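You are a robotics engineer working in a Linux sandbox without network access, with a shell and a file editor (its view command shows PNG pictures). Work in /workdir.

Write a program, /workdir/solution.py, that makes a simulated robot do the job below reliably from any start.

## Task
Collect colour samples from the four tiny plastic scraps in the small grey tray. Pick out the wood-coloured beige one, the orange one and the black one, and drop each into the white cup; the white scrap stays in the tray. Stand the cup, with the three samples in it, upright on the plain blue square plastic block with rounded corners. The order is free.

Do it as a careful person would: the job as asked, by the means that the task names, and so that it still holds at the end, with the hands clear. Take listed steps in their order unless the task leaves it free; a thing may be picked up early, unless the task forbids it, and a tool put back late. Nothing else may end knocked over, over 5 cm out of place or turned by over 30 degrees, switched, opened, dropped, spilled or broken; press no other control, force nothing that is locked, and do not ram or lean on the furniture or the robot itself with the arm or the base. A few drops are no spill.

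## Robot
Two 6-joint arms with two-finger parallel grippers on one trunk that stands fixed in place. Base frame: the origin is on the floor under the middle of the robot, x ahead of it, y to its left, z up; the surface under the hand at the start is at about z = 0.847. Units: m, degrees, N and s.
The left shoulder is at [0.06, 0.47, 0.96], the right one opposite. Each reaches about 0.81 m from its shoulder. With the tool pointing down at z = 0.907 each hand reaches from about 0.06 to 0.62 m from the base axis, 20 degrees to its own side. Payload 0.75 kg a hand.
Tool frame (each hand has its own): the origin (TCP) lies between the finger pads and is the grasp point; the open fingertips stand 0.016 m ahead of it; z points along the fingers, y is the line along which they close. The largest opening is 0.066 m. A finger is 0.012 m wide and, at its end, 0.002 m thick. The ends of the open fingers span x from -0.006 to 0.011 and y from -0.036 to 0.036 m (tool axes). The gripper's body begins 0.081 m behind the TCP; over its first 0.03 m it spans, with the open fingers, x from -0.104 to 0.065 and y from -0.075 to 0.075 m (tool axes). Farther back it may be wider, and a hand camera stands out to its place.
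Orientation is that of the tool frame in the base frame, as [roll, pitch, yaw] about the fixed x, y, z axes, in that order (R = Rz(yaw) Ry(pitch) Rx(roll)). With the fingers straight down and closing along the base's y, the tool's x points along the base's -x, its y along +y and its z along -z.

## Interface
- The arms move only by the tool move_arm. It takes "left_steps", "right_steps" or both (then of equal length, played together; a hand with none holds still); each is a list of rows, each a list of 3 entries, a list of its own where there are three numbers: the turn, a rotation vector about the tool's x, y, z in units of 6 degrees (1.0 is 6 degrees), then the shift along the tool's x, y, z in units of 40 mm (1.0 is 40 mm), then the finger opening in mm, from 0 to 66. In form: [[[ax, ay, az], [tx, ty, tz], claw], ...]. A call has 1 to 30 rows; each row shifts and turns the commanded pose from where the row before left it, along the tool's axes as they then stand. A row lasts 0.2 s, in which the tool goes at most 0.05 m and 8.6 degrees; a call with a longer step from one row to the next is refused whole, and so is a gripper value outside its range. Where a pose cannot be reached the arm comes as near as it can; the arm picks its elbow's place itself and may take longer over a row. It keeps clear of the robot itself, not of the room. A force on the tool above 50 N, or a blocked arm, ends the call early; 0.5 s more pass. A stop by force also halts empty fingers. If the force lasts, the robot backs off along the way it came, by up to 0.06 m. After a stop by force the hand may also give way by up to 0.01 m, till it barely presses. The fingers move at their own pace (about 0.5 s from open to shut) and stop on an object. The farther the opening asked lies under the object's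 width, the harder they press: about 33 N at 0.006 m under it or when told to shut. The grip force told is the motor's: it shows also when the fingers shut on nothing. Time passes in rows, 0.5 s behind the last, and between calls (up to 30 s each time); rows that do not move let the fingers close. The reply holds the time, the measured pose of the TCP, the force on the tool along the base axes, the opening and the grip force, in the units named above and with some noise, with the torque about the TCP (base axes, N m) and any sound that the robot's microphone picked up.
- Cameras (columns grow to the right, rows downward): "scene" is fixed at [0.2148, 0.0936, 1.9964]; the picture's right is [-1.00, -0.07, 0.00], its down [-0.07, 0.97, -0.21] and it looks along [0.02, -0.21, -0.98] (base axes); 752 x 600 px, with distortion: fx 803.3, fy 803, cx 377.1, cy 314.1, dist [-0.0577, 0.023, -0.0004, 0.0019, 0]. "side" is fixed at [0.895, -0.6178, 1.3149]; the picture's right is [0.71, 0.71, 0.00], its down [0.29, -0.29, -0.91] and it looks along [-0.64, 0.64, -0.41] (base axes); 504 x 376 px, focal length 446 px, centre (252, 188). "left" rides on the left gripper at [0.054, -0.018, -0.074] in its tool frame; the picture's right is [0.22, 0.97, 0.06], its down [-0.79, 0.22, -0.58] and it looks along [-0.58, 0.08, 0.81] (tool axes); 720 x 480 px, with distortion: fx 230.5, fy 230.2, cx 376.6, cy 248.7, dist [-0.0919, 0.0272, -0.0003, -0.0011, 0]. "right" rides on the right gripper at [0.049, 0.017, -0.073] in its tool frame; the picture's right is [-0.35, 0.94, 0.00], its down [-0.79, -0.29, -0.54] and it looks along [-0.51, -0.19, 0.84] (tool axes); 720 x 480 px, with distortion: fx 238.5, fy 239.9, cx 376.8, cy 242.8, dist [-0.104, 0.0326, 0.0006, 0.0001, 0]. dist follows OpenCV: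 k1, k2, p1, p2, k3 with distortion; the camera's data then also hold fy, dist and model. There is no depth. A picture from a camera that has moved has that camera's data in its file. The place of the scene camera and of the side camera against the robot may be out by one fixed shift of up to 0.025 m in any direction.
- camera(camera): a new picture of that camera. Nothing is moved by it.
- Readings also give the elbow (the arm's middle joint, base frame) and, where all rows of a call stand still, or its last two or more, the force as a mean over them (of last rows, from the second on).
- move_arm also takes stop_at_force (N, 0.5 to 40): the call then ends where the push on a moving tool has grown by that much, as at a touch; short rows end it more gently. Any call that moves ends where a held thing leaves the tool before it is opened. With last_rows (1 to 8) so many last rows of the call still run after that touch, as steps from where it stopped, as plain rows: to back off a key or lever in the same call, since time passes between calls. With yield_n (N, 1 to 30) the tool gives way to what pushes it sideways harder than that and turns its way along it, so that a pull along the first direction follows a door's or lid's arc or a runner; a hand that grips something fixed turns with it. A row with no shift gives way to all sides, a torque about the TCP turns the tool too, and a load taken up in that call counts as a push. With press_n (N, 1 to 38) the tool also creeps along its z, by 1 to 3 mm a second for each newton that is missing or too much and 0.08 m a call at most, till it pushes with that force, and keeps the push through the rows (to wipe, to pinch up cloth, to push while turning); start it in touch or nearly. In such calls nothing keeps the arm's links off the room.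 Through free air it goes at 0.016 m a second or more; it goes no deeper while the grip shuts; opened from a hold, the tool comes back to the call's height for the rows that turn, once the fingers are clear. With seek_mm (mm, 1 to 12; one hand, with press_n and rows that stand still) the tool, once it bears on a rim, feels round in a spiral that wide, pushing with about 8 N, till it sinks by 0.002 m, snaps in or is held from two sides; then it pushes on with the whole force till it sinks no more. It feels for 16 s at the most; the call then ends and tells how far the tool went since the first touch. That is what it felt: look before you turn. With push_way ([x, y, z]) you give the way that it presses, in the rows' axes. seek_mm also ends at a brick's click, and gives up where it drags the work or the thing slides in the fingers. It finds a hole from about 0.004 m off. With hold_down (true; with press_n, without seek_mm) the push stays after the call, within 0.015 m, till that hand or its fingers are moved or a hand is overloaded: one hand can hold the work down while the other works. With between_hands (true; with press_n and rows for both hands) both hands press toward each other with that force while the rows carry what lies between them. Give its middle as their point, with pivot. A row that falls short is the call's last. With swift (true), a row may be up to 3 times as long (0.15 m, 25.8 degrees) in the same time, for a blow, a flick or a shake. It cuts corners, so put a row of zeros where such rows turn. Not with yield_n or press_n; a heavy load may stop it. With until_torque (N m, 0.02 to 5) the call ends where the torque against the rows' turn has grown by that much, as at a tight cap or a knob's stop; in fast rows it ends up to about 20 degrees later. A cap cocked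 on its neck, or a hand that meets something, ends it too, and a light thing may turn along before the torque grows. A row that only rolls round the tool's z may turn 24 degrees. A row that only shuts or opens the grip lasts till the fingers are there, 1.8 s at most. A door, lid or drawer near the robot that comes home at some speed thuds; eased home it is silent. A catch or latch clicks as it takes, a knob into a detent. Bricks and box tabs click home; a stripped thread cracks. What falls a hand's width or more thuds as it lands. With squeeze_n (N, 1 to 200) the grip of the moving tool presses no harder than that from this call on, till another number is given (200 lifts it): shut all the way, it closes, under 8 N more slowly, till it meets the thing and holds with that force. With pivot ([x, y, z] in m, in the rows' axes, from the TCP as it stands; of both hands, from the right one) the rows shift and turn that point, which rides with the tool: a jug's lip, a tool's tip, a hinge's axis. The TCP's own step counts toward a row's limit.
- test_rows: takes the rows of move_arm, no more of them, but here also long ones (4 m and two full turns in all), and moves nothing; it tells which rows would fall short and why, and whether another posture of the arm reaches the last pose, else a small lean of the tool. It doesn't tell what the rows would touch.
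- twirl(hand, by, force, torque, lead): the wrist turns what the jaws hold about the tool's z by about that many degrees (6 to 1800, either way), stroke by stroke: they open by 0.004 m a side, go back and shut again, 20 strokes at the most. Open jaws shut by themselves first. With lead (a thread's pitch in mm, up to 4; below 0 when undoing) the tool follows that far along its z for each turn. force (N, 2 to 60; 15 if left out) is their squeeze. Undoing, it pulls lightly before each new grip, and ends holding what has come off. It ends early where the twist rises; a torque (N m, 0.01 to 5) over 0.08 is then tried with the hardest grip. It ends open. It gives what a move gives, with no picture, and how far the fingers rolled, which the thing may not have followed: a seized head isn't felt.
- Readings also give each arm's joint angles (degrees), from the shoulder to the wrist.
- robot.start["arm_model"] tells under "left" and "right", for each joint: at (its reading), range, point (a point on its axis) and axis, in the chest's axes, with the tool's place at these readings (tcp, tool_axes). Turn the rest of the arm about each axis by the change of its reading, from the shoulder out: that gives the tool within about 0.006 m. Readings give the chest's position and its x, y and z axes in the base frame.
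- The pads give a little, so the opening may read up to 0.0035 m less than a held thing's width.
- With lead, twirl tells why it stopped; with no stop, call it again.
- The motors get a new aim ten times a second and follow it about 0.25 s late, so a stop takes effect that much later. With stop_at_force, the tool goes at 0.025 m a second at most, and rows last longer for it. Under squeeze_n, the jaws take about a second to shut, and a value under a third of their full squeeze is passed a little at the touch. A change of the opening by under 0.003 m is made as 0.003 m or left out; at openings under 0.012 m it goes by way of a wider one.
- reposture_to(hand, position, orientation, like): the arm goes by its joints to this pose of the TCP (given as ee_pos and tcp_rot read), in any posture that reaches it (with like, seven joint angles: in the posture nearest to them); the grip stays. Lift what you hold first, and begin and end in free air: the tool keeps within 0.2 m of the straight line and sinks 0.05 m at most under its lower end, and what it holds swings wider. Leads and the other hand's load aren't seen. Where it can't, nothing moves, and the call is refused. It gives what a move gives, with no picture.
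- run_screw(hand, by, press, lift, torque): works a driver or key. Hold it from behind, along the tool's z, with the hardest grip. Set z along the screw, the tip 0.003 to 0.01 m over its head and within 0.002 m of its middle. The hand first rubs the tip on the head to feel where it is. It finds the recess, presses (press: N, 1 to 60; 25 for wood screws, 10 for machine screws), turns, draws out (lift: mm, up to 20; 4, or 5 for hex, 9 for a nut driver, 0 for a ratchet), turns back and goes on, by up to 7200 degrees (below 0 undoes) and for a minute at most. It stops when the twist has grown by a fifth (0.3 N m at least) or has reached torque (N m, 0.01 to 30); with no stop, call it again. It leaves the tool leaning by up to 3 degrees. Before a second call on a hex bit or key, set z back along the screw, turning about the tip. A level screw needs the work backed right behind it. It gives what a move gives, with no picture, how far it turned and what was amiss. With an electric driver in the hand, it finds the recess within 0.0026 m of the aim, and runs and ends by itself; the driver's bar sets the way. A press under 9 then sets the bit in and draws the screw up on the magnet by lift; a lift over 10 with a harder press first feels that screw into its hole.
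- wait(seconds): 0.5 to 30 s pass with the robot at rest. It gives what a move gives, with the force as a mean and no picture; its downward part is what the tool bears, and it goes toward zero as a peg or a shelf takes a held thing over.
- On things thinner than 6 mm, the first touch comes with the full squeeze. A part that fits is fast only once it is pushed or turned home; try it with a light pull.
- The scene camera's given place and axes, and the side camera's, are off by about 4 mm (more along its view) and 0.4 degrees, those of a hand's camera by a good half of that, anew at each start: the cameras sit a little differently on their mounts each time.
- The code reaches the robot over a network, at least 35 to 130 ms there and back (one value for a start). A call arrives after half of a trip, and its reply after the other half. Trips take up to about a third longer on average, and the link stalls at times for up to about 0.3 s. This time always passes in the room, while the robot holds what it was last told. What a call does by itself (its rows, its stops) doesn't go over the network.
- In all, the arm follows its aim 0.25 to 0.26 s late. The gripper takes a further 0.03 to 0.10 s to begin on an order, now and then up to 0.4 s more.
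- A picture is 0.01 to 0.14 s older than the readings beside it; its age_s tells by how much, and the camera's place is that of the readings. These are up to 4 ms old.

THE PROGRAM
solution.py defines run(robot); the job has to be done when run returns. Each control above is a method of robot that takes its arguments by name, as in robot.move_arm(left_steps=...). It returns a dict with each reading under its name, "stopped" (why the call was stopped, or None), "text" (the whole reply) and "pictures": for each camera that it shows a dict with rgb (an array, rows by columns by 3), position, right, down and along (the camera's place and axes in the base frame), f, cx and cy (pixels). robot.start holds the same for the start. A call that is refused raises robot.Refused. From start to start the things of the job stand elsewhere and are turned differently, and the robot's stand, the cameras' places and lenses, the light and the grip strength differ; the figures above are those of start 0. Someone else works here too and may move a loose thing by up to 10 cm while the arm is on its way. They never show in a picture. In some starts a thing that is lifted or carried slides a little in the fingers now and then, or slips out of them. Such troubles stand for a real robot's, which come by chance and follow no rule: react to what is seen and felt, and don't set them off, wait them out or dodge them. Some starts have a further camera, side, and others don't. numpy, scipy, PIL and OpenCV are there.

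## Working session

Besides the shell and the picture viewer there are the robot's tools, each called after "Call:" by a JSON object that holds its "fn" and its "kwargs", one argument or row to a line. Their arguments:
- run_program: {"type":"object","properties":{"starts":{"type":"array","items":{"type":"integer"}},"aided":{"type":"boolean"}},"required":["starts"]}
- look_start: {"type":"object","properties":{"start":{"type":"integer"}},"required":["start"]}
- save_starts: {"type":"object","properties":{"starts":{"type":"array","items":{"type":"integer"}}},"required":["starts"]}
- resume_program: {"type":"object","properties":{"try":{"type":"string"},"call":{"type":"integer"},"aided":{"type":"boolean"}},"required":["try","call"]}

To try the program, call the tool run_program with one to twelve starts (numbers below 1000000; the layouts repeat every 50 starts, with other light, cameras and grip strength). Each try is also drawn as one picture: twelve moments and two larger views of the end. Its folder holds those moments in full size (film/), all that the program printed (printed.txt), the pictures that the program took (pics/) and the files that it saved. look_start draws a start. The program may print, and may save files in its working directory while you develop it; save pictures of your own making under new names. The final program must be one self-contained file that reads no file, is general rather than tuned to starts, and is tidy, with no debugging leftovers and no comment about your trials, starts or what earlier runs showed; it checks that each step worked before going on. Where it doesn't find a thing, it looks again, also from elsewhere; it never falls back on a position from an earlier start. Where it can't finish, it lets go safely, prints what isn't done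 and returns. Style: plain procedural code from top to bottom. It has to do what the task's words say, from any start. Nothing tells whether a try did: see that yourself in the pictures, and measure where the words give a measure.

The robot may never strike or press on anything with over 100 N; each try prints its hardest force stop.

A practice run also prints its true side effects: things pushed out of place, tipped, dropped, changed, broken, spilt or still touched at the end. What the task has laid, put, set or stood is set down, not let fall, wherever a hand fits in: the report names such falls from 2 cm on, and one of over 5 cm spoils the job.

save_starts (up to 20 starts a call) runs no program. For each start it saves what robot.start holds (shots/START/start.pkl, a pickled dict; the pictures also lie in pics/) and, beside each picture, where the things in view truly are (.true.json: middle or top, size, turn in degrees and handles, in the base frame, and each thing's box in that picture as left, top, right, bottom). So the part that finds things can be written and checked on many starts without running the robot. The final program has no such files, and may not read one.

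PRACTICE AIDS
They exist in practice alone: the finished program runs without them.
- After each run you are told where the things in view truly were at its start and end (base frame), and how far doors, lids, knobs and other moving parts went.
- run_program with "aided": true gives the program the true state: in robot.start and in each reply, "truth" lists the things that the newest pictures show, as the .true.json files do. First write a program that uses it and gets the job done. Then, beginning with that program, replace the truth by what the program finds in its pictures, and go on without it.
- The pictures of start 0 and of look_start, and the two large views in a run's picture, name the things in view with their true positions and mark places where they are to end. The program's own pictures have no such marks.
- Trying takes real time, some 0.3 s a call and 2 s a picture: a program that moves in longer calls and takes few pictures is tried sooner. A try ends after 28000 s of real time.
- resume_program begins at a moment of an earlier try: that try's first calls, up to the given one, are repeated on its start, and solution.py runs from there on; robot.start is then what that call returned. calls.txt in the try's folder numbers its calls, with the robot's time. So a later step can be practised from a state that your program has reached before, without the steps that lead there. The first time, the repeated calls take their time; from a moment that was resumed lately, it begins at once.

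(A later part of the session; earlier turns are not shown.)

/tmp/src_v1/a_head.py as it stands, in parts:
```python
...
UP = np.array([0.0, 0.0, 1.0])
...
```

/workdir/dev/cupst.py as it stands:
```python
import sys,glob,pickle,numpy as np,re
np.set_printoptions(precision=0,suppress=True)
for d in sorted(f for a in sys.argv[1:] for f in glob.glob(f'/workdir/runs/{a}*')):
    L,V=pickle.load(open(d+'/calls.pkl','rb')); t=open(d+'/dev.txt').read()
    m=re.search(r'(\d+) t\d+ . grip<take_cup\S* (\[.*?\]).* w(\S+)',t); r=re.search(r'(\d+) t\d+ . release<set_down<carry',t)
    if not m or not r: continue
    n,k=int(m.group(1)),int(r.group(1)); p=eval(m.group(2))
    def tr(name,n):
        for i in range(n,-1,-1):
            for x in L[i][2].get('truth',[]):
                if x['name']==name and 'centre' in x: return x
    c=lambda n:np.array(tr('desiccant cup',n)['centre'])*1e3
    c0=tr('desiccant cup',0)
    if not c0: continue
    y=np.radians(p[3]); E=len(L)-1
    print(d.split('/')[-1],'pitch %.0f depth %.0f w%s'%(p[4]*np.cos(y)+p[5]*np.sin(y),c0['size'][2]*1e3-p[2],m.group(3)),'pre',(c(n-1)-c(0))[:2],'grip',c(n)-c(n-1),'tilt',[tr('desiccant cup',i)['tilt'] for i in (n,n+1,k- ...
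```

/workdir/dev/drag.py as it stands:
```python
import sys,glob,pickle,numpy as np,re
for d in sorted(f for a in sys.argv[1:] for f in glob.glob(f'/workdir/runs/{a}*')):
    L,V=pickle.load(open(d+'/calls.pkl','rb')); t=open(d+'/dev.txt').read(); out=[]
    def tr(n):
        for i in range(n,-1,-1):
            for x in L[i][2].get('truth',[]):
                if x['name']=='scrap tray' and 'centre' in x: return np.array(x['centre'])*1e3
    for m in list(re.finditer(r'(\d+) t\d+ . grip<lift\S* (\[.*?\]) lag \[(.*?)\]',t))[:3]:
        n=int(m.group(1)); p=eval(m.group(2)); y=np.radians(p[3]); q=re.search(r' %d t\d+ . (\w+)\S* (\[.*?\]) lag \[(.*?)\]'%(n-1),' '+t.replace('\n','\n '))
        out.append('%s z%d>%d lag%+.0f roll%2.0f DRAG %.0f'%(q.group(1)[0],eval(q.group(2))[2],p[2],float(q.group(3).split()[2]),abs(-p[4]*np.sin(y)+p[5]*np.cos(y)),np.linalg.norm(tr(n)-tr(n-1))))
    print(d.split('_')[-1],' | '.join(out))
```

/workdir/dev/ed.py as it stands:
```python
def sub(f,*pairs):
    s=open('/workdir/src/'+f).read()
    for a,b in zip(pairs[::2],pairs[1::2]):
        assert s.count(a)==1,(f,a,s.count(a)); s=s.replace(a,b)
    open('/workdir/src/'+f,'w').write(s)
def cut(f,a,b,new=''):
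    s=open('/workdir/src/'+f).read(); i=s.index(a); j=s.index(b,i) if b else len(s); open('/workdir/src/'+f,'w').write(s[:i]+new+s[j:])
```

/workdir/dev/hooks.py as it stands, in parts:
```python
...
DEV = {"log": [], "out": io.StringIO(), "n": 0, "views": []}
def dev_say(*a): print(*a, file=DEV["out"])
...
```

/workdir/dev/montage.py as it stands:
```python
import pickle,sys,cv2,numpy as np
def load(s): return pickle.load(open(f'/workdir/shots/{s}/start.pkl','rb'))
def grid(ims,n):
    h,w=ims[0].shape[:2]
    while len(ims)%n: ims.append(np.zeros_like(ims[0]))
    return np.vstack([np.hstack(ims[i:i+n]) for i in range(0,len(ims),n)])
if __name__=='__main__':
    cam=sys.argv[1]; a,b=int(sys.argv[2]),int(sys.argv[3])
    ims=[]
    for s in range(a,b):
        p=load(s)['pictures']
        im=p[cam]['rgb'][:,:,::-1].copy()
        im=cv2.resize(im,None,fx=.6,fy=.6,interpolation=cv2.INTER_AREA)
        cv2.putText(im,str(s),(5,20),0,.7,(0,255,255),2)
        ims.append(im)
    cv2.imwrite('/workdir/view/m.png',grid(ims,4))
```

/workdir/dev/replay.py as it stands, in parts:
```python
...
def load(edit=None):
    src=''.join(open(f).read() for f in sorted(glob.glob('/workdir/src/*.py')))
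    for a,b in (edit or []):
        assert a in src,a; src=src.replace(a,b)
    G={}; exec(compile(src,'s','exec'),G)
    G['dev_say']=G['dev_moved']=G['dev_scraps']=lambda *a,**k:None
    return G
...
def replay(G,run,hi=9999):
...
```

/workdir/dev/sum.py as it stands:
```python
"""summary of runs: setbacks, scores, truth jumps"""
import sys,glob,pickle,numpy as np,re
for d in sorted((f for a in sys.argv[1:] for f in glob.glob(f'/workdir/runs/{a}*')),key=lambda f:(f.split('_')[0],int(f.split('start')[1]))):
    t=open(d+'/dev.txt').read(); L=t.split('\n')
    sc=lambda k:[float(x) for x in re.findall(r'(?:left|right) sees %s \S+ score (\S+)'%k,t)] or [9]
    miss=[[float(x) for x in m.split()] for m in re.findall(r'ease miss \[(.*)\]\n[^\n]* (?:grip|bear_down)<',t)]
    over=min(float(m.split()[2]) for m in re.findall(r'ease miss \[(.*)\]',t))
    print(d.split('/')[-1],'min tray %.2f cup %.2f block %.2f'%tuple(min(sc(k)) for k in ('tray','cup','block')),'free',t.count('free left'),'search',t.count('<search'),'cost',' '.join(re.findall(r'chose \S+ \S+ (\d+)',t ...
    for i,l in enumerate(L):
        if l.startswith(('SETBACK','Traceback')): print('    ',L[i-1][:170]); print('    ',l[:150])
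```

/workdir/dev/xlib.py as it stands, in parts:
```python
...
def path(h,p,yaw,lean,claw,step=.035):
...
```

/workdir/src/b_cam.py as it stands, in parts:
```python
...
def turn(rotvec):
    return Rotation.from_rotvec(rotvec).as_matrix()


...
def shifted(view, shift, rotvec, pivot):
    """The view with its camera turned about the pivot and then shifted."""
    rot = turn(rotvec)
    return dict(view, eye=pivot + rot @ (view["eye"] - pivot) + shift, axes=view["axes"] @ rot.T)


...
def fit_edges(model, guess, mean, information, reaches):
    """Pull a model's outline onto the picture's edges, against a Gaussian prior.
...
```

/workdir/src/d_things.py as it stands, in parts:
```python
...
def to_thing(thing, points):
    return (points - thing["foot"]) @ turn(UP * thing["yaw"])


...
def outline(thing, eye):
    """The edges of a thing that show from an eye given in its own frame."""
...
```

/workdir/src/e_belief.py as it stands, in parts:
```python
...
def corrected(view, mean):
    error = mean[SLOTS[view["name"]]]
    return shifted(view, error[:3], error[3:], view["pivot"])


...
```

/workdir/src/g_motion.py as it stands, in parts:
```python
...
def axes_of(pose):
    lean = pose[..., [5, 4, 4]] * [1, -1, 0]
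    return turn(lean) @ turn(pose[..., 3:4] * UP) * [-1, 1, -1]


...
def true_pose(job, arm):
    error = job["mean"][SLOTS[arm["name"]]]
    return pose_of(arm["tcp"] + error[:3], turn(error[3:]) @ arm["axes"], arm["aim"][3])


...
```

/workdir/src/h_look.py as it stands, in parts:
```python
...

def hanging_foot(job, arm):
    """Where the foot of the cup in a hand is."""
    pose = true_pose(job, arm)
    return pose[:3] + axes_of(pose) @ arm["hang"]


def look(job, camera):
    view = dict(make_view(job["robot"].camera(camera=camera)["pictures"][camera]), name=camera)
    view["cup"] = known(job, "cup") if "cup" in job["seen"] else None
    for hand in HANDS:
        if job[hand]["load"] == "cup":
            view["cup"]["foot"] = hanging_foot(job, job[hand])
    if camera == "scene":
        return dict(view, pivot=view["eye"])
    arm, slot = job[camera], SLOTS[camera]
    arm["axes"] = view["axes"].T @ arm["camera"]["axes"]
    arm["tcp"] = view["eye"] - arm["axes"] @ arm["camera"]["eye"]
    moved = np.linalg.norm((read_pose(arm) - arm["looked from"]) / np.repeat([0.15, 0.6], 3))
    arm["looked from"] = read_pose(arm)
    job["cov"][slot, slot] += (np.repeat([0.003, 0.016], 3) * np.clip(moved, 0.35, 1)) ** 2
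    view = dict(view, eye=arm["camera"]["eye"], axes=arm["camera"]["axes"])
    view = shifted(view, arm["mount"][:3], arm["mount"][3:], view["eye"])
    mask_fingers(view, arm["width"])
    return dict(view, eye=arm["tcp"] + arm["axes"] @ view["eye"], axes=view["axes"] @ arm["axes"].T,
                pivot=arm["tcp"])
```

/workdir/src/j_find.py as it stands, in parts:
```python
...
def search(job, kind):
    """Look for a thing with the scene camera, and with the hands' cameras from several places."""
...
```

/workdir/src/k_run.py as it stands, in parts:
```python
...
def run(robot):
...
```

Call:
{"fn": "run_program", "kwargs": {
  "starts": [36,38,74],
  "aided": true
}}

```text
start 36: the program ran to its end; ended at 151 s after 110 calls; force stops 0; side effects: none; picture: runs/020_start36/film.png
truly, at the start (base frame, m): purge scrap middle [0.41, 0.182, 0.852], turned -82.0 degrees; desiccant cup middle [0.493, 0.067, 0.88], turned -128.0 degrees; purge scrap middle [0.459, 0.175, 0.852], turned -132.0 degrees; purge scrap middle [0.425, 0.221, 0.852], turned -101.0 degrees; weighing riser top [0.457, -0.175, 0.87], turned 13.0 degrees; scrap tray middle [0.44, 0.187, 0.864], turned -113.0 degrees; purge scrap middle [0.431, 0.141, 0.852], turned -113.0 degrees; weighing riser middle [0.457, -0.175, 0.857], turned 17.0 degrees; printed gear middle [0.631, 0.249, 0.851], turned -123.0 degrees; printed gear middle [0.63, 0.151, 0.851], turned 127.0 degrees; sponge middle [0.616, -0.045, 0.859]; printer nine screen middle [0.728, 0.244, 1.3], turned to -0.0 degrees (shut -12.0, open 25.0); nail brush middle [0.625, -0.191, 0.86], turned -180.0 degrees; printed bracket middle [0.669, 0.048, 0.861], turned -41.0 degrees
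truly, at the end (base frame, m): purge scrap middle [0.44, -0.174, 0.881], turned -143.0 degrees; desiccant cup middle [0.457, -0.178, 0.908], turned -145.0 degrees; purge scrap middle [0.456, -0.159, 0.881], turned 179.0 degrees; purge scrap middle [0.463, -0.173, 0.882], turned -44.0 degrees; weighing riser top [0.457, -0.175, 0.87], turned 13.0 degrees; purge scrap middle [0.432, 0.149, 0.852], turned -113.0 degrees; scrap tray middle [0.442, 0.199, 0.864], turned -113.0 degrees; weighing riser middle [0.457, -0.175, 0.857], turned 17.0 degrees
truly, parts that move: printer nine screen turns from -12 (shut) to 25 (open) degrees: -0 at the start, -0 to -0 on the way, -0 at the end
Done.

start 38: the program ran to its end; ended at 141 s after 110 calls; force stops 0; side effects: none; picture: runs/020_start38/film.png
truly, at the start (base frame, m): purge scrap middle [0.392, 0.186, 0.853], turned 21.0 degrees; desiccant cup middle [0.495, 0.054, 0.879], turned -8.0 degrees; purge scrap middle [0.425, 0.223, 0.853], turned 31.0 degrees; purge scrap middle [0.4, 0.241, 0.853], turned -48.0 degrees; weighing riser top [0.454, -0.232, 0.874], turned -132.0 degrees; scrap tray middle [0.423, 0.206, 0.866], turned -88.0 degrees; purge scrap middle [0.435, 0.164, 0.853], turned -88.0 degrees; weighing riser middle [0.454, -0.232, 0.859], turned -128.0 degrees; printed bracket middle [0.533, -0.111, 0.864], turned -26.0 degrees; printed gear middle [0.593, 0.027, 0.852], turned -104.0 degrees; sponge middle [0.597, -0.245, 0.86]
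truly, at the end (base frame, m): purge scrap middle [0.436, -0.23, 0.885], turned -76.0 degrees; desiccant cup middle [0.452, -0.235, 0.91], turned -27.0 degrees; purge scrap middle [0.448, -0.251, 0.884], turned 17.0 degrees; purge scrap middle [0.449, -0.225, 0.885], turned 100.0 degrees; weighing riser top [0.454, -0.232, 0.874], turned -132.0 degrees; scrap tray middle [0.42, 0.213, 0.866], turned -88.0 degrees; purge scrap middle [0.432, 0.169, 0.853], turned -88.0 degrees; weighing riser middle [0.454, -0.232, 0.859], turned -128.0 degrees
truly, parts that move: printer nine bed slides from -220 (shut) to 24 (open) mm: -120 at the start, -120 to -120 on the way, -120 at the end
Done.

start 74: the program ran to its end; ended at 156 s after 115 calls; force stops 0; side effects: none; picture: runs/020_start74/film.png
truly, at the start (base frame, m): purge scrap middle [0.379, 0.12, 0.867], turned 89.0 degrees; desiccant cup middle [0.501, 0.05, 0.895], turned -18.0 degrees; purge scrap middle [0.412, 0.162, 0.867], turned 121.0 degrees; purge scrap middle [0.42, 0.109, 0.867], turned 1.0 degrees; weighing riser top [0.435, -0.179, 0.888], turned -22.0 degrees; scrap tray middle [0.4, 0.115, 0.88], turned -100.0 degrees; weighing riser middle [0.435, -0.179, 0.872], turned -18.0 degrees; purge scrap middle [0.402, 0.065, 0.867], turned -100.0 degrees; printed bracket middle [0.543, 0.164, 0.876], turned -55.0 degrees; nail brush middle [0.594, -0.11, 0.873], turned -131.0 degrees; printed gear middle [0.611, 0.264, 0.864], turned 111.0 degrees; printed clip middle [0.514, -0.342, 0.864], turned 57.0 degrees; sponge middle [0.616, 0.062, 0.872]
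truly, at the end (base frame, m): purge scrap middle [0.454, -0.187, 0.9], turned -29.0 degrees; desiccant cup middle [0.449, -0.182, 0.927], turned -57.0 degrees; purge scrap middle [0.438, -0.167, 0.899], turned -106.0 degrees; purge scrap middle [0.458, -0.166, 0.9], turned 130.0 degrees; weighing riser top [0.433, -0.178, 0.888], turned -23.0 degrees; scrap tray middle [0.398, 0.116, 0.88], turned -100.0 degrees; weighing riser middle [0.433, -0.178, 0.872], turned -19.0 degrees; purge scrap middle [0.401, 0.066, 0.867], turned -100.0 degrees
truly, parts that move: dryer heat dial turns from -50 (shut) to 50 (open) degrees: -50 at the start, -50 to -50 on the way, -50 at the end
Done.
```

```bash
cd /workdir && python3 dev/cupst.py 020; python3 dev/drag.py 020; python3 dev/sum.py 020; grep -n -A40 "grip<take_cup" runs/020_start74/dev.txt | cut -c1-190 | head -50
```

```text
020_start36 pitch 37 depth 23 w5.8 pre [0. 0.] grip [ 2. -2.  0.] tilt [1, 1, 0] release [ 0.  0. -1.] leave [0. 0.] off [ 0. -3.]
020_start38 pitch 34 depth 30 w5.9 pre [0. 0.] grip [ 1. -5.  1.] tilt [3, 3, 5] release [-3.  0.  0.] leave [0. 1.] off [-2. -3.]
020_start74 pitch 36 depth 26 w5.4 pre [0. 0.] grip [ 0. -2.  2.] tilt [5, 10, 13] release [-4. -1.  0.] leave [ 4. -3.] off [16. -4.]
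start36 e z6>6 lag+8 roll 1 DRAG 0 | e z5>3 lag+8 roll 0 DRAG 4 | e z3>3 lag+6 roll 0 DRAG 6
start38 e z4>3 lag+7 roll 0 DRAG 2 | e z5>4 lag+6 roll 0 DRAG 2 | e z8>6 lag+6 roll 5 DRAG 0
start74 e z4>2 lag+6 roll 1 DRAG 1 | e z4>2 lag+6 roll 0 DRAG 0 | e z4>4 lag+6 roll 0 DRAG 0
020_start36 min tray 0.75 cup 0.73 block 0.78 free 0 search 0 cost 0 0 0 grips 13.9 14.4 14.2 5.8 miss 2/1 1/0 0/-1 0/-1 over -1.4
020_start38 min tray 0.66 cup 0.70 block 0.77 free 0 search 0 cost 0 0 1 grips 13.2 13.2 13.9 5.9 miss 1/-0 0/-0 1/2 1/-4 over -3.5
020_start74 min tray 0.61 cup 0.68 block 0.79 free 0 search 0 cost 0 0 0 grips 15.4 16.0 16.3 5.4 miss 1/-1 0/-0 0/-0 2/0 over -6.3
194:100 t136 r grip<take_cup<stand_cup [523, 25, 51, 24, 31, 20] lag [-2.   1.4  3.8] F [-12, -13, 0] w5.4 g14 
195-  carry right [23.1 36.9 -0.7 11. ] 16.0
196-101 t140 r go_through<travel<carry_to_block [455, -209, 120, 12, 34, 13] lag [ 0.5  1.8 -5.6] F [8, 8, 2] w3.5 g13 
197-102   right sees block 0/1 score 0.79 m1.00 v0.29 c1 [ 437.5 -177.4  857.9] -18 [56.2 56.2 29.8] err [ 3.6 -9.2 -2.   1.8  3.2 -0.6]
198-103 t142 r ease_to<set_down<carry_to_block [455, -213, 111, 10, 36, 13] lag [ 0.8 -0.2  0.3] F [5, 4, 4] w3.2 g12 
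199-   ease miss [ 0.4 -2.2 18.1]
200-104 t142 r ease_to<set_down<carry_to_block [455, -211, 107, 11, 36, 13] lag [ 1.3 -0.6  7.5] F [-1, -2, 5] w3.2 g13 
201-   ease miss [ 0.6 -0.5 14.2]
202-105 t143 r ease_to<set_down<carry_to_block [455, -210, 98, 11, 35, 13] lag [ 1.7 -0.5  7.6] F [0, -1, 3] w3.2 g13 
203-   ease miss [0.3 0.2 5.2]
204-106 t144 r ease_to<set_down<carry_to_block [454, -210, 94, 12, 35, 13] lag [0.8 0.1 7.8] F [1, 1, 7] w3.2 g13 
205-   ease miss [-0.8  0.6  0.8]
206-107 t145 r ease_to<set_down<carry_to_block [456, -210, 88, 10, 36, 13] lag [ 2.   0.2 11.9] F [1, 1, 10] w3.2 g13 
207-   ease miss [1.2 0.1 9.5]
208-108 t146 r ease_to<set_down<carry_to_block [456, -209, 88, 11, 36, 14] lag [ 3.7  2.1 18.1] F [2, 0, 15] w3.5 g13 
209-   ease miss [1.7 1.9 9. ]
210-109 t147 r ease_to<set_down<carry_to_block [456, -209, 87, 11, 36, 14] lag [ 5.6  3.5 20.9] F [5, 5, 14] w3.5 g13 
211-   ease miss [1.9 1.4 8.4]
212-110 t148 r release<set_down<carry_to_block [453, -211, 88, 11, 34, 13] lag [-2.8 -1.5  4.4] F [-9, -9, -2] w3.5 g13 
213-111 t149 r release<set_down<carry_to_block [453, -211, 88, 12, 34, 12] lag [-2.7 -1.5  4.2] F [-10, -10, -2] w27.5 g0 
214-  look left [ 89.  -33.7 -29.   59.2   5.1  17.6] 27.5
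215-  look right [-9.5 -3.7 10.5 44.   6.4  0. ] 4.4
216-112 t152 r go_through<travel<close_in [482, -176, 150, -9, -2, 12] lag [-2.3 -0.1  3.2] F [-20, -11, -7] w27.5 g0 
217-113   right sees cup 1/3 score 0.73 m0.74 v0.97 c8 [ 449.3 -185.3  888. ] -0 [38.9 38.9 75.8] err [ 1.1 -6.1  0.   2.1  4.2 -0.7]
218-113   scraps ora a165 (-12.7 14.4) bei a160 (3.6 -5.6) whi a0 (-0.4 -0.4) bla a200 (8.0 16.2)
219-114 t156 r go_through<park<park_arms [81, -218, 209, 86, 0, 0] lag [ 1.1  2.  -2.7] F [1, 11, 3] w27.5 g0 
220-115   scene sees block 0/1 score 0.94 m1.00 v0.81 c1 [ 436.1 -176.3  858. ] -18 [56.2 56.2 30. ] err [ -3.8  -5.6 -15.3  -0.1   0.1   0.2]
221-115   scene sees cup 0/3 score 0.74 m0.74 v1.00 c2 [ 451.  -181.2  888. ] -0 [38.9 38.9 75.9] err [ -4.1  -6.6 -15.6  -0.    0.1   0.2]
222-115   scene sees tray 0/1 score 0.92 m0.92 v1.00 c0 [399.8 117.3 858. ] 80 [75.2 48.  45.4] err [ -4.   -6.5 -15.4  -0.    0.1   0.1]
```

View /workdir/runs/020_start74/film.png

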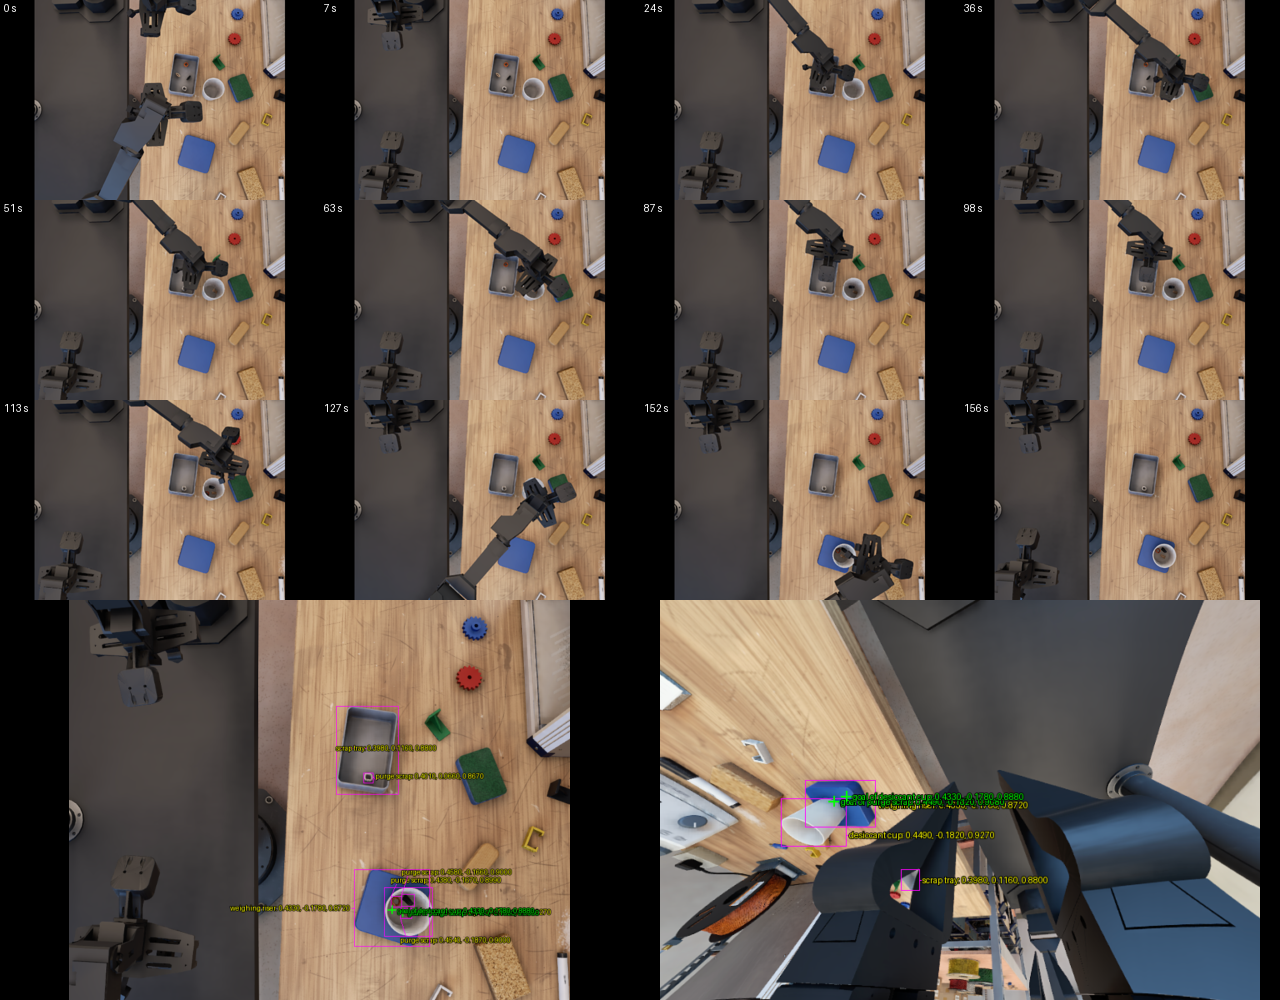

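```bash
cd /workdir && ls runs/020_start74/pics | tail -8; ls runs/020_start38/pics | tail -4; ls runs/020_start36/pics | tail -4; python3 dev/pic.py 2 1 020_start74 96 102 2>&1 | tail -2; cat dev/pic.py; python3 - <<'E'
import pickle,numpy as np
L,V=pickle.load(open('runs/020_start74/calls.pkl','rb'))
for i in range(94,114):
    for x in L[i][2].get('truth',[]):
        if x['name']=='desiccant cup': print(i,L[i][0],{k:x[k] for k in x if k not in('name','size','box')})
E
```

```text
114_right.json
114_right.png
122_right.json
122_right.png
135_right.json
135_right.png
137_scene.json
137_scene.png
129_right.json
129_right.png
132_scene.json
132_scene.png
129_right.json
129_right.png
131_scene.json
131_scene.png
no picture 96
"""pic.py ncols scale run n n n [run n n ...] : pictures by dev call number"""
import sys,pickle,glob,os,cv2,numpy as np
sys.path.insert(0,'/workdir/dev')
from montage import grid
def rundir(r): return sorted(glob.glob(f'/workdir/runs/*{r}' if 'start' in str(r) else f'/workdir/runs/*_start{r}'))[-1]
def files(run):
    d=rundir(run); L,V=pickle.load(open(d+'/calls.pkl','rb'))
    F=[f for f in sorted(glob.glob(d+'/pics/*.png')) if not os.path.basename(f).startswith('000')]
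    N=[n for n,l in enumerate(L) if l[0]=='camera']
    return dict(zip(N,F)) if len(N)==len(F) else {n:f for n in N for f in F if int(os.path.basename(f)[:3])==n},L,V
if __name__=='__main__':
    ims=[]; sc=float(sys.argv[2])
    for a in sys.argv[3:]:
        if 'start' in a: F=files(a)[0]; run=a; continue
        if int(a) not in F: print('no picture',a); continue
        im=cv2.resize(cv2.imread(F[int(a)]),(int(720*sc),int(480*sc)),interpolation=cv2.INTER_AREA if sc<1 else cv2.INTER_CUBIC)
        cv2.putText(im,f'{run} {a}',(5,18),0,.55,(0,255,255),1); ims.append(im)
    cv2.imwrite('/workdir/view/m.png',grid(ims,int(sys.argv[1])))
94 move_arm {'centre': [0.501, 0.05, 0.895], 'yaw': -18.0, 'tilt': 0, 'foot_top_z': [0.856, 0.933]}
95 camera {'centre': [0.501, 0.05, 0.895], 'yaw': -18.0, 'tilt': 0, 'foot_top_z': [0.856, 0.933]}
96 move_arm {'centre': [0.501, 0.05, 0.895], 'yaw': -18.0, 'tilt': 0, 'foot_top_z': [0.856, 0.933]}
97 move_arm {'centre': [0.501, 0.05, 0.895], 'yaw': -18.0, 'tilt': 0, 'foot_top_z': [0.856, 0.933]}
98 move_arm {'centre': [0.501, 0.05, 0.895], 'yaw': -18.0, 'tilt': 0, 'foot_top_z': [0.856, 0.933]}
99 move_arm {'centre': [0.501, 0.05, 0.895], 'yaw': -18.0, 'tilt': 0, 'foot_top_z': [0.856, 0.933]}
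100 move_arm {'centre': [0.501, 0.048, 0.897], 'yaw': -17.0, 'tilt': 5, 'foot_top_z': [0.855, 0.94]}
101 move_arm {'centre': [0.445, -0.178, 0.964], 'yaw': -39.0, 'tilt': 10, 'foot_top_z': [0.918, 1.009]}
102 camera {'centre': [0.445, -0.178, 0.964], 'yaw': -39.0, 'tilt': 10, 'foot_top_z': [0.918, 1.009]}
103 move_arm {'centre': [0.447, -0.181, 0.954], 'yaw': -40.0, 'tilt': 12, 'foot_top_z': [0.907, 1.001]}
104 move_arm {'centre': [0.448, -0.18, 0.95], 'yaw': -40.0, 'tilt': 12, 'foot_top_z': [0.903, 0.998]}
105 move_arm {'centre': [0.446, -0.179, 0.941], 'yaw': -39.0, 'tilt': 11, 'foot_top_z': [0.894, 0.988]}
106 move_arm {'centre': [0.446, -0.179, 0.937], 'yaw': -39.0, 'tilt': 11, 'foot_top_z': [0.89, 0.983]}
107 move_arm {'centre': [0.448, -0.179, 0.932], 'yaw': -40.0, 'tilt': 12, 'foot_top_z': [0.885, 0.979]}
108 move_arm {'centre': [0.449, -0.178, 0.932], 'yaw': -39.0, 'tilt': 12, 'foot_top_z': [0.885, 0.979]}
109 move_arm {'centre': [0.449, -0.178, 0.932], 'yaw': -40.0, 'tilt': 13, 'foot_top_z': [0.885, 0.979]}
110 move_arm {'centre': [0.445, -0.179, 0.932], 'yaw': -39.0, 'tilt': 10, 'foot_top_z': [0.886, 0.977]}
111 move_arm {'centre': [0.45, -0.182, 0.927], 'yaw': -57.0, 'tilt': 1, 'foot_top_z': [0.888, 0.966]}
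112 move_arm {'centre': [0.449, -0.182, 0.927], 'yaw': -57.0, 'tilt': 0, 'foot_top_z': [0.888, 0.965]}
113 camera {'centre': [0.449, -0.182, 0.927], 'yaw': -57.0, 'tilt': 0, 'foot_top_z': [0.888, 0.965]}
```

```bash
cd /workdir && for s in 36 38; do grep -A3 "grip<take_cup" runs/020_start$s/dev.txt | grep sees | cut -c1-10; done; grep -A3 "grip<take_cup" runs/019_start30/dev.txt | grep sees | cut -c1-10; python3 - <<'E'
import re,subprocess
a=[]
for r in ['020_start74','020_start36','020_start38','019_start30']:
    t=open(f'runs/{r}/dev.txt').read(); t=t[t.index('grip<take_cup'):]
    a+=[r,re.search(r'(\d+) +\w+ sees block',t).group(1)]
subprocess.run(['python3','dev/pic.py','2','1']+a)
E
```

```text
100   righ
 96   righ
101   righ
```

View /workdir/view/m.png

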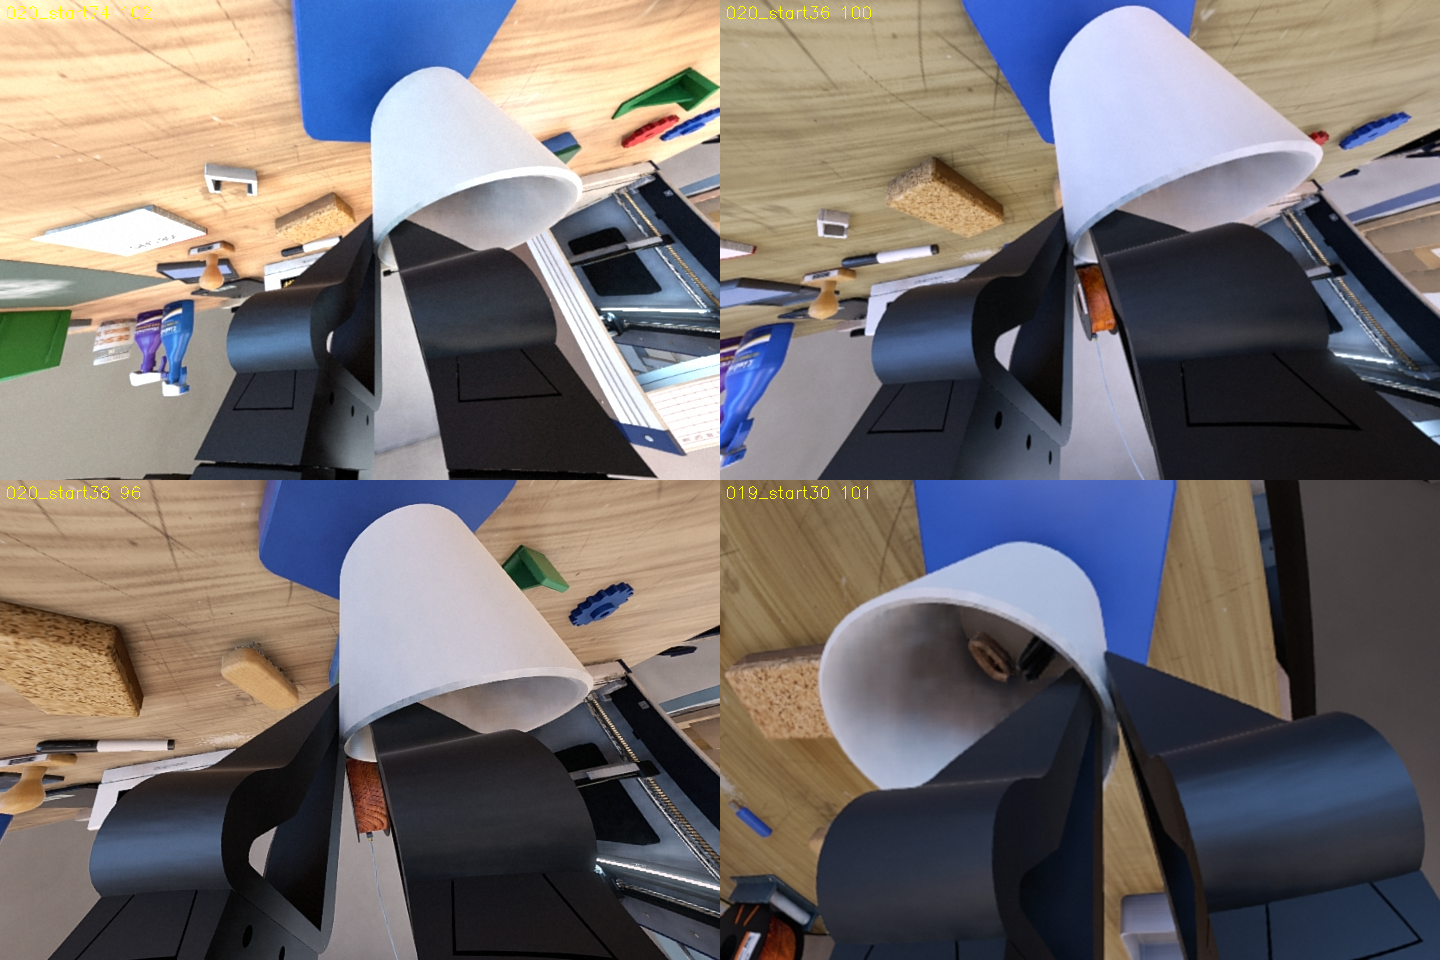

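```bash
cd /workdir && cat dev/replay.py dev/build.py; ls dev
```

```text
"""replay the looks of a run through the current estimator"""
import sys,glob,pickle,re,os,numpy as np,cv2
sys.path.insert(0,'/workdir/dev')
from pic import files
from montage import grid
np.set_printoptions(precision=1,suppress=True,linewidth=200)
def load(edit=None):
    src=''.join(open(f).read() for f in sorted(glob.glob('/workdir/src/*.py')))
    for a,b in (edit or []):
        assert a in src,a; src=src.replace(a,b)
    G={}; exec(compile(src,'s','exec'),G)
    G['dev_say']=G['dev_moved']=G['dev_scraps']=lambda *a,**k:None
    return G
class Fake:
    def __init__(s,run):
        s.F,s.L,_=files(run); d=os.path.dirname(next(iter(s.F.values()))); s.d=os.path.dirname(d)
        s.start=dict(s.L[0][2]); s.start['pictures']={c:dict(p,rgb=cv2.imread(f'{d}/000_{c}.png')[...,::-1]) for c,p in s.start['pictures'].items()}
    def camera(s,camera):
        r=s.L[s.n][2]; return dict(r,pictures={camera:dict(r['pictures'][camera],rgb=cv2.imread(s.F[s.n])[...,::-1])})
def replay(G,run,hi=9999):
    R=Fake(run); job=G['start_job'](R); last={}
    G['dev_located']=lambda job,view,kind,fits,best:last.update(best=best,fits=fits)
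    t=open(R.d+'/dev.txt').read(); m=re.search(r'(\d+) t\d+ . grip<take_cup',t); hi=min(hi,int(m.group(1))) if m else hi
    looks={}
    for n,cam,kind in re.findall(r'^ *(\d+) +(\w+) sees (\w+)',t,re.M): looks.setdefault(int(n),(cam,[]))[1].append(kind)
    for n,(name,kw,r) in enumerate(R.L):
        if n>hi: break
        if name=='move_arm': G['take_readings'](job,r)
        if n in looks:
            R.n=n; view=G['look'](job,looks[n][0])
            for kind in looks[n][1]:
                ok=G['locate'](job,view,kind); yield n,kind,ok,last['best'],job,view,R
if __name__=='__main__':
    G=load(); want={}; ims=[]
    for a in sys.argv[1:]:
        if 'start' in a: run=a; want[run]=[]
        else: want[run].append(int(a))
    for run in want:
        for n,kind,ok,best,job,view,R in replay(G,run,max(want[run])):
            if n in want[run]:
                im=cv2.resize(cv2.imread(R.F[n]),None,fx=3,fy=3,interpolation=cv2.INTER_CUBIC)
                v=G['corrected'](view,best['mean']); t=G['thing_from'](job,kind,best['mean'])
                P=(G['project'](v,G['outline'](t,G['to_thing'](t,v['eye']))[0])+.5)*3-.5
                for p in P: cv2.circle(im,tuple(np.int32(np.clip(p,-9999,9999)*4)),6,(0,0,255),-1,cv2.LINE_AA,2)
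                P=np.clip(P,0,[2159,1439]); lo=np.maximum(P.min(0)-40,0).astype(int); hi=(P.max(0)+40).astype(int)
                c=im[lo[1]:hi[1],lo[0]:hi[0]]; s=min(760/c.shape[1],560/c.shape[0]); c=cv2.resize(c,None,fx=s,fy=s,interpolation=cv2.INTER_AREA)
                o=np.zeros((561,761,3),np.uint8); o[:c.shape[0],:c.shape[1]]=c; cv2.putText(o,f'{run} {n} {best["score"]:.2f}',(5,18),0,.6,(0,255,255),2); ims.append(o)
    cv2.imwrite('/workdir/view/m.png',grid(ims,2))
import glob,sys,re
src=''.join(open(f).read() for f in sorted(glob.glob('/workdir/src/*.py')))
if 'final' in sys.argv: src=''.join(l for l in src.splitlines(True) if not l.rstrip().endswith('#DEV'))
else:
    for f in sys.argv[1:]: src+=open(f).read()
    src+=open('/workdir/dev/hooks.py').read()
compile(src,'s','exec'); open('/workdir/solution.py','w').write(src); print(len(src.splitlines()),'lines')
import dis,builtins,types
code=compile(src,'s','exec'); G={}; exec(code,G); used=set()
def walk(c):
    for i in dis.get_instructions(c):
        if i.opname in('LOAD_GLOBAL','LOAD_NAME'):
            used.add(i.argval)
            if i.argval not in G and not hasattr(builtins,i.argval): print('UNDEFINED',i.argval,'in',c.co_name)
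    for k in c.co_consts:
        if isinstance(k,types.CodeType): walk(k)
walk(code); print('unused:',[k for k in G if k not in used and k not in('run','__builtins__','__doc__')])
blk.py
blk2.py
build.py
camerr.py
col.py
col2.py
common.py
cupds.py
cupshape.py
cupst.py
cupv.py
data.py
drag.py
ds.pkl
ed.py
err1.py
fing.py
fing2.py
fingfit.py
fric.py
fric2.py
geo.py
handtest.py
hooks.py
lag.py
lay.py
lg.sh
mk.py
montage.py
ov.py
pic.py
plans.py
plans2.py
rect.py
rect2.py
replay.py
rp2.py
rp3.py
sagp.py
scenetest.py
scr0.py
scr1.py
scr2.py
scr3.py
scr4.py
shapefit.py
shove.py
show.py
st2.py
stats.py
stray.py
sum.py
sz.py
tr.py
x_drag.py
xlib.py
zoom.py
```

```bash
cd /workdir/dev && python3 - <<'E'
from ed import *
sub('h_look.py','''def look(job, camera):''','''def find_hanging_cup(job, arm, view):
    """Measure how the cup has slid and swung in the fingers; gives the direction of its axis."""
    view, pose = corrected(view, job["mean"]), true_pose(job, arm)
    cup, information = {**view["cup"], "on block": True}, np.diag(np.repeat([0.005, 0.2], 3) ** -2)

    def model(values, like):
        seen, seen_like = (shifted(view, v[:3], v[3:], pose[:3]) for v in (values, like))
        return (seen,) + outline(cup, to_thing(cup, seen_like["eye"]))

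    guesses = [np.r_[UP * slide, axes_of(pose)[:, 1] * swing] for slide in (0, 0.008) for swing in np.r_[-4:5] / 10]
    fits = [fit_edges(model, guess, np.zeros(6), information, (24, 18, 12, 8, 5, 3, 2)) for guess in guesses]
    values, _, match, _ = max(fits, key=lambda fit: fit[2] - 0.01 * fit[0] @ information @ fit[0])
    job["dbg"] = fits, values, match, model  #DEV
    dev_say("   hanging", values * [1e3, 1e3, 1e3, 57, 57, 57], round(match, 2))  #DEV
    if match < 0.5:
        return UP
    arm["hang"] = (cup["foot"] - values[:3] - pose[:3]) @ turn(values[3:]) @ axes_of(pose)
    return UP @ turn(values[3:])


def look(job, camera):''')
E
cat > hang.py <<'E'
from replay import *
G=load(); ims=[]
for d in sorted(f for a in sys.argv[1:] for f in glob.glob(f'/workdir/runs/{a}*')):
    run=os.path.basename(d); t=open(d+'/dev.txt').read()
    m=re.search(r'(\d+) t\d+ (.) grip<take_cup',t)
    if not m: continue
    k=re.search(r'(\d+) +(\w+) sees block',t[m.start():]); n,hand=int(k.group(1)),k.group(2)
    for _,_,_,_,job,view,R in replay(G,run): pass
    arm=job[hand]; p=G['true_pose'](job,arm); arm['hang']=(G['known'](job,'cup')['foot']-p[:3])@G['axes_of'](p); arm['load']='cup'
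    G['take_readings'](job,R.L[n-1][2]); R.n=n; view=G['look'](job,hand); G['locate'](job,view,'block')
    view['cup']['foot']=f0=G['hanging_foot'](job,arm)
    ax=G['find_hanging_cup'](job,arm,view); fits,values,match,model=job['dbg']
    f=G['hanging_foot'](job,arm); c=f+ax*view['cup']['size'][2]/2; b=G['top_of'](G['known'](job,'block'))
    T={x['name']:x for x in R.L[n][2].get('truth',[]) if 'centre' in x}
    s=''
    if 'desiccant cup' in T and 'weighing riser' in T:
        bt=np.array(T['weighing riser']['centre']); bt[2]=T['weighing riser']['foot_top_z'][1]
        s='true tilt %d err %s old %s'%(T['desiccant cup']['tilt'],(c-b-(np.array(T['desiccant cup']['centre'])-bt))*1e3,(f0+[0,0,view['cup']['size'][2]/2]-b-(np.array(T['desiccant cup']['centre'])-bt))*1e3)
    print(run,'match %.2f tilt %.1f'%(match,np.degrees(np.arccos(ax[2]))),values*[1e3,1e3,1e3,57,57,57],s,flush=True)
    im=cv2.imread(R.F[n]); o=model(values,values)
    for q in G['project'](*o[:2]): cv2.circle(im,tuple(np.int32(np.clip(q,-9999,9999)*4)),4,(0,0,255),-1,cv2.LINE_AA,2)
    im=im[:320,80:640].copy(); cv2.putText(im,run,(5,18),0,.6,(0,255,255),2); ims.append(im)
cv2.imwrite('/workdir/view/m.png',grid(ims[:9],3))
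E
time python3 hang.py 020 019 018
```

```text
018_start74 match 0.79 tilt 9.0 [-1.6  2.1  0.4 -6.   6.6  1.2] true tilt 9 err [-3.  -0.2  2.6] old [-6.8  0.1  1.5]
019_start25 match 0.82 tilt 2.0 [ 1.7 -0.6 -0.5 -1.  -1.7 -1.9] true tilt 3 err [-0.8 -0.5  0.6] old [ 0.9 -2.3  1.1]
019_start26 match 0.84 tilt 1.7 [ 0.1  1.8 -0.6  0.4 -1.6  1.8] true tilt 2 err [ 0.7  0.6 -0.5] old [ 0.2  2.8 -0.6]
019_start30 match 0.72 tilt 1.4 [-0.1 -2.1  0.8 -0.8 -1.1  1.4] true tilt 0 err [ 1.1 -2.  -2. ] old [ 1.4 -3.5 -0.5]
019_start33 match 0.80 tilt 1.7 [ 2.6 -0.1 -0.4  1.7 -0.  -6.7] true tilt 2 err [-0.5  0.1  0.8] old [ 1.6 -3.6  0.4]
019_start34 match 0.92 tilt 5.4 [-0.5  0.1 -0.3  4.9 -2.3 -4.2] true tilt 5 err [-0.4  3.5  3.2] old [-1.9  6.5  0.1]
019_start36 match 0.80 tilt 4.9 [-1.8  1.5  1.  -1.2  4.8 -1.3] true tilt 5 err [0.4 0.9 0.1] old [-2.2  2.4  1.6]
019_start37 match 0.82 tilt 0.8 [ 2.9  0.4 -0.6 -0.5 -0.6  0.4] true tilt 1 err [-0.5 -1.   1. ] old [ 2.7 -0.4  0.8]
019_start38 match 0.77 tilt 4.2 [ 1.7  0.1 -0.2  1.1  4.   4. ] true tilt 5 err [ 0.2 -0.1  2. ] old [ 3.   1.5 -0.1]
019_start39 match 0.70 tilt 1.4 [ 0.1  3.2 -0.   1.  -0.9  4.1] true tilt 2 err [ 3.5 -4.   4.8] old [ 1.5 -0.5  5.4]
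019_start54 match 0.87 tilt 2.0 [ 0.7  0.2  1.2 -2.  -0.3 -3.3] true tilt 2 err [1.3 1.  1.2] old [4.  1.  1.1]
019_start68 match 0.76 tilt 1.8 [-0.5  0.3  0.2 -1.4 -1.1  0.8] true tilt 3 err [-3.3  4.4  1.9] old [-3.9  4.5  1.3]
019_start81 match 0.79 tilt 2.7 [ 0.4  3.1  1.  -2.1 -1.7  2.1] true tilt 3 err [-1.  -0.6  0.1] old [-1.4  1.7 -0.4]
020_start36 match 0.81 tilt 13.6 [ -3.9   1.5  -2.1   1.2 -13.4   1.3] true tilt 1 err [1.3 1.1 5.5] old [-0.5  2.4  0.2]
020_start38 match 0.82 tilt 3.1 [ 0.3  4.5  0.3 -3.  -0.5 -0.4] true tilt 3 err [0.3 0.4 2. ] old [0.9 4.7 0.8]
020_start74 match 0.78 tilt 9.2 [-1.3  1.1  1.2 -6.6  6.3  5. ] true tilt 10 err [-4.  -0.9  2.8] old [-9.6 -2.4  1.7]
real	1m26.203s
user	1m25.921s
sys	0m0.485s
```

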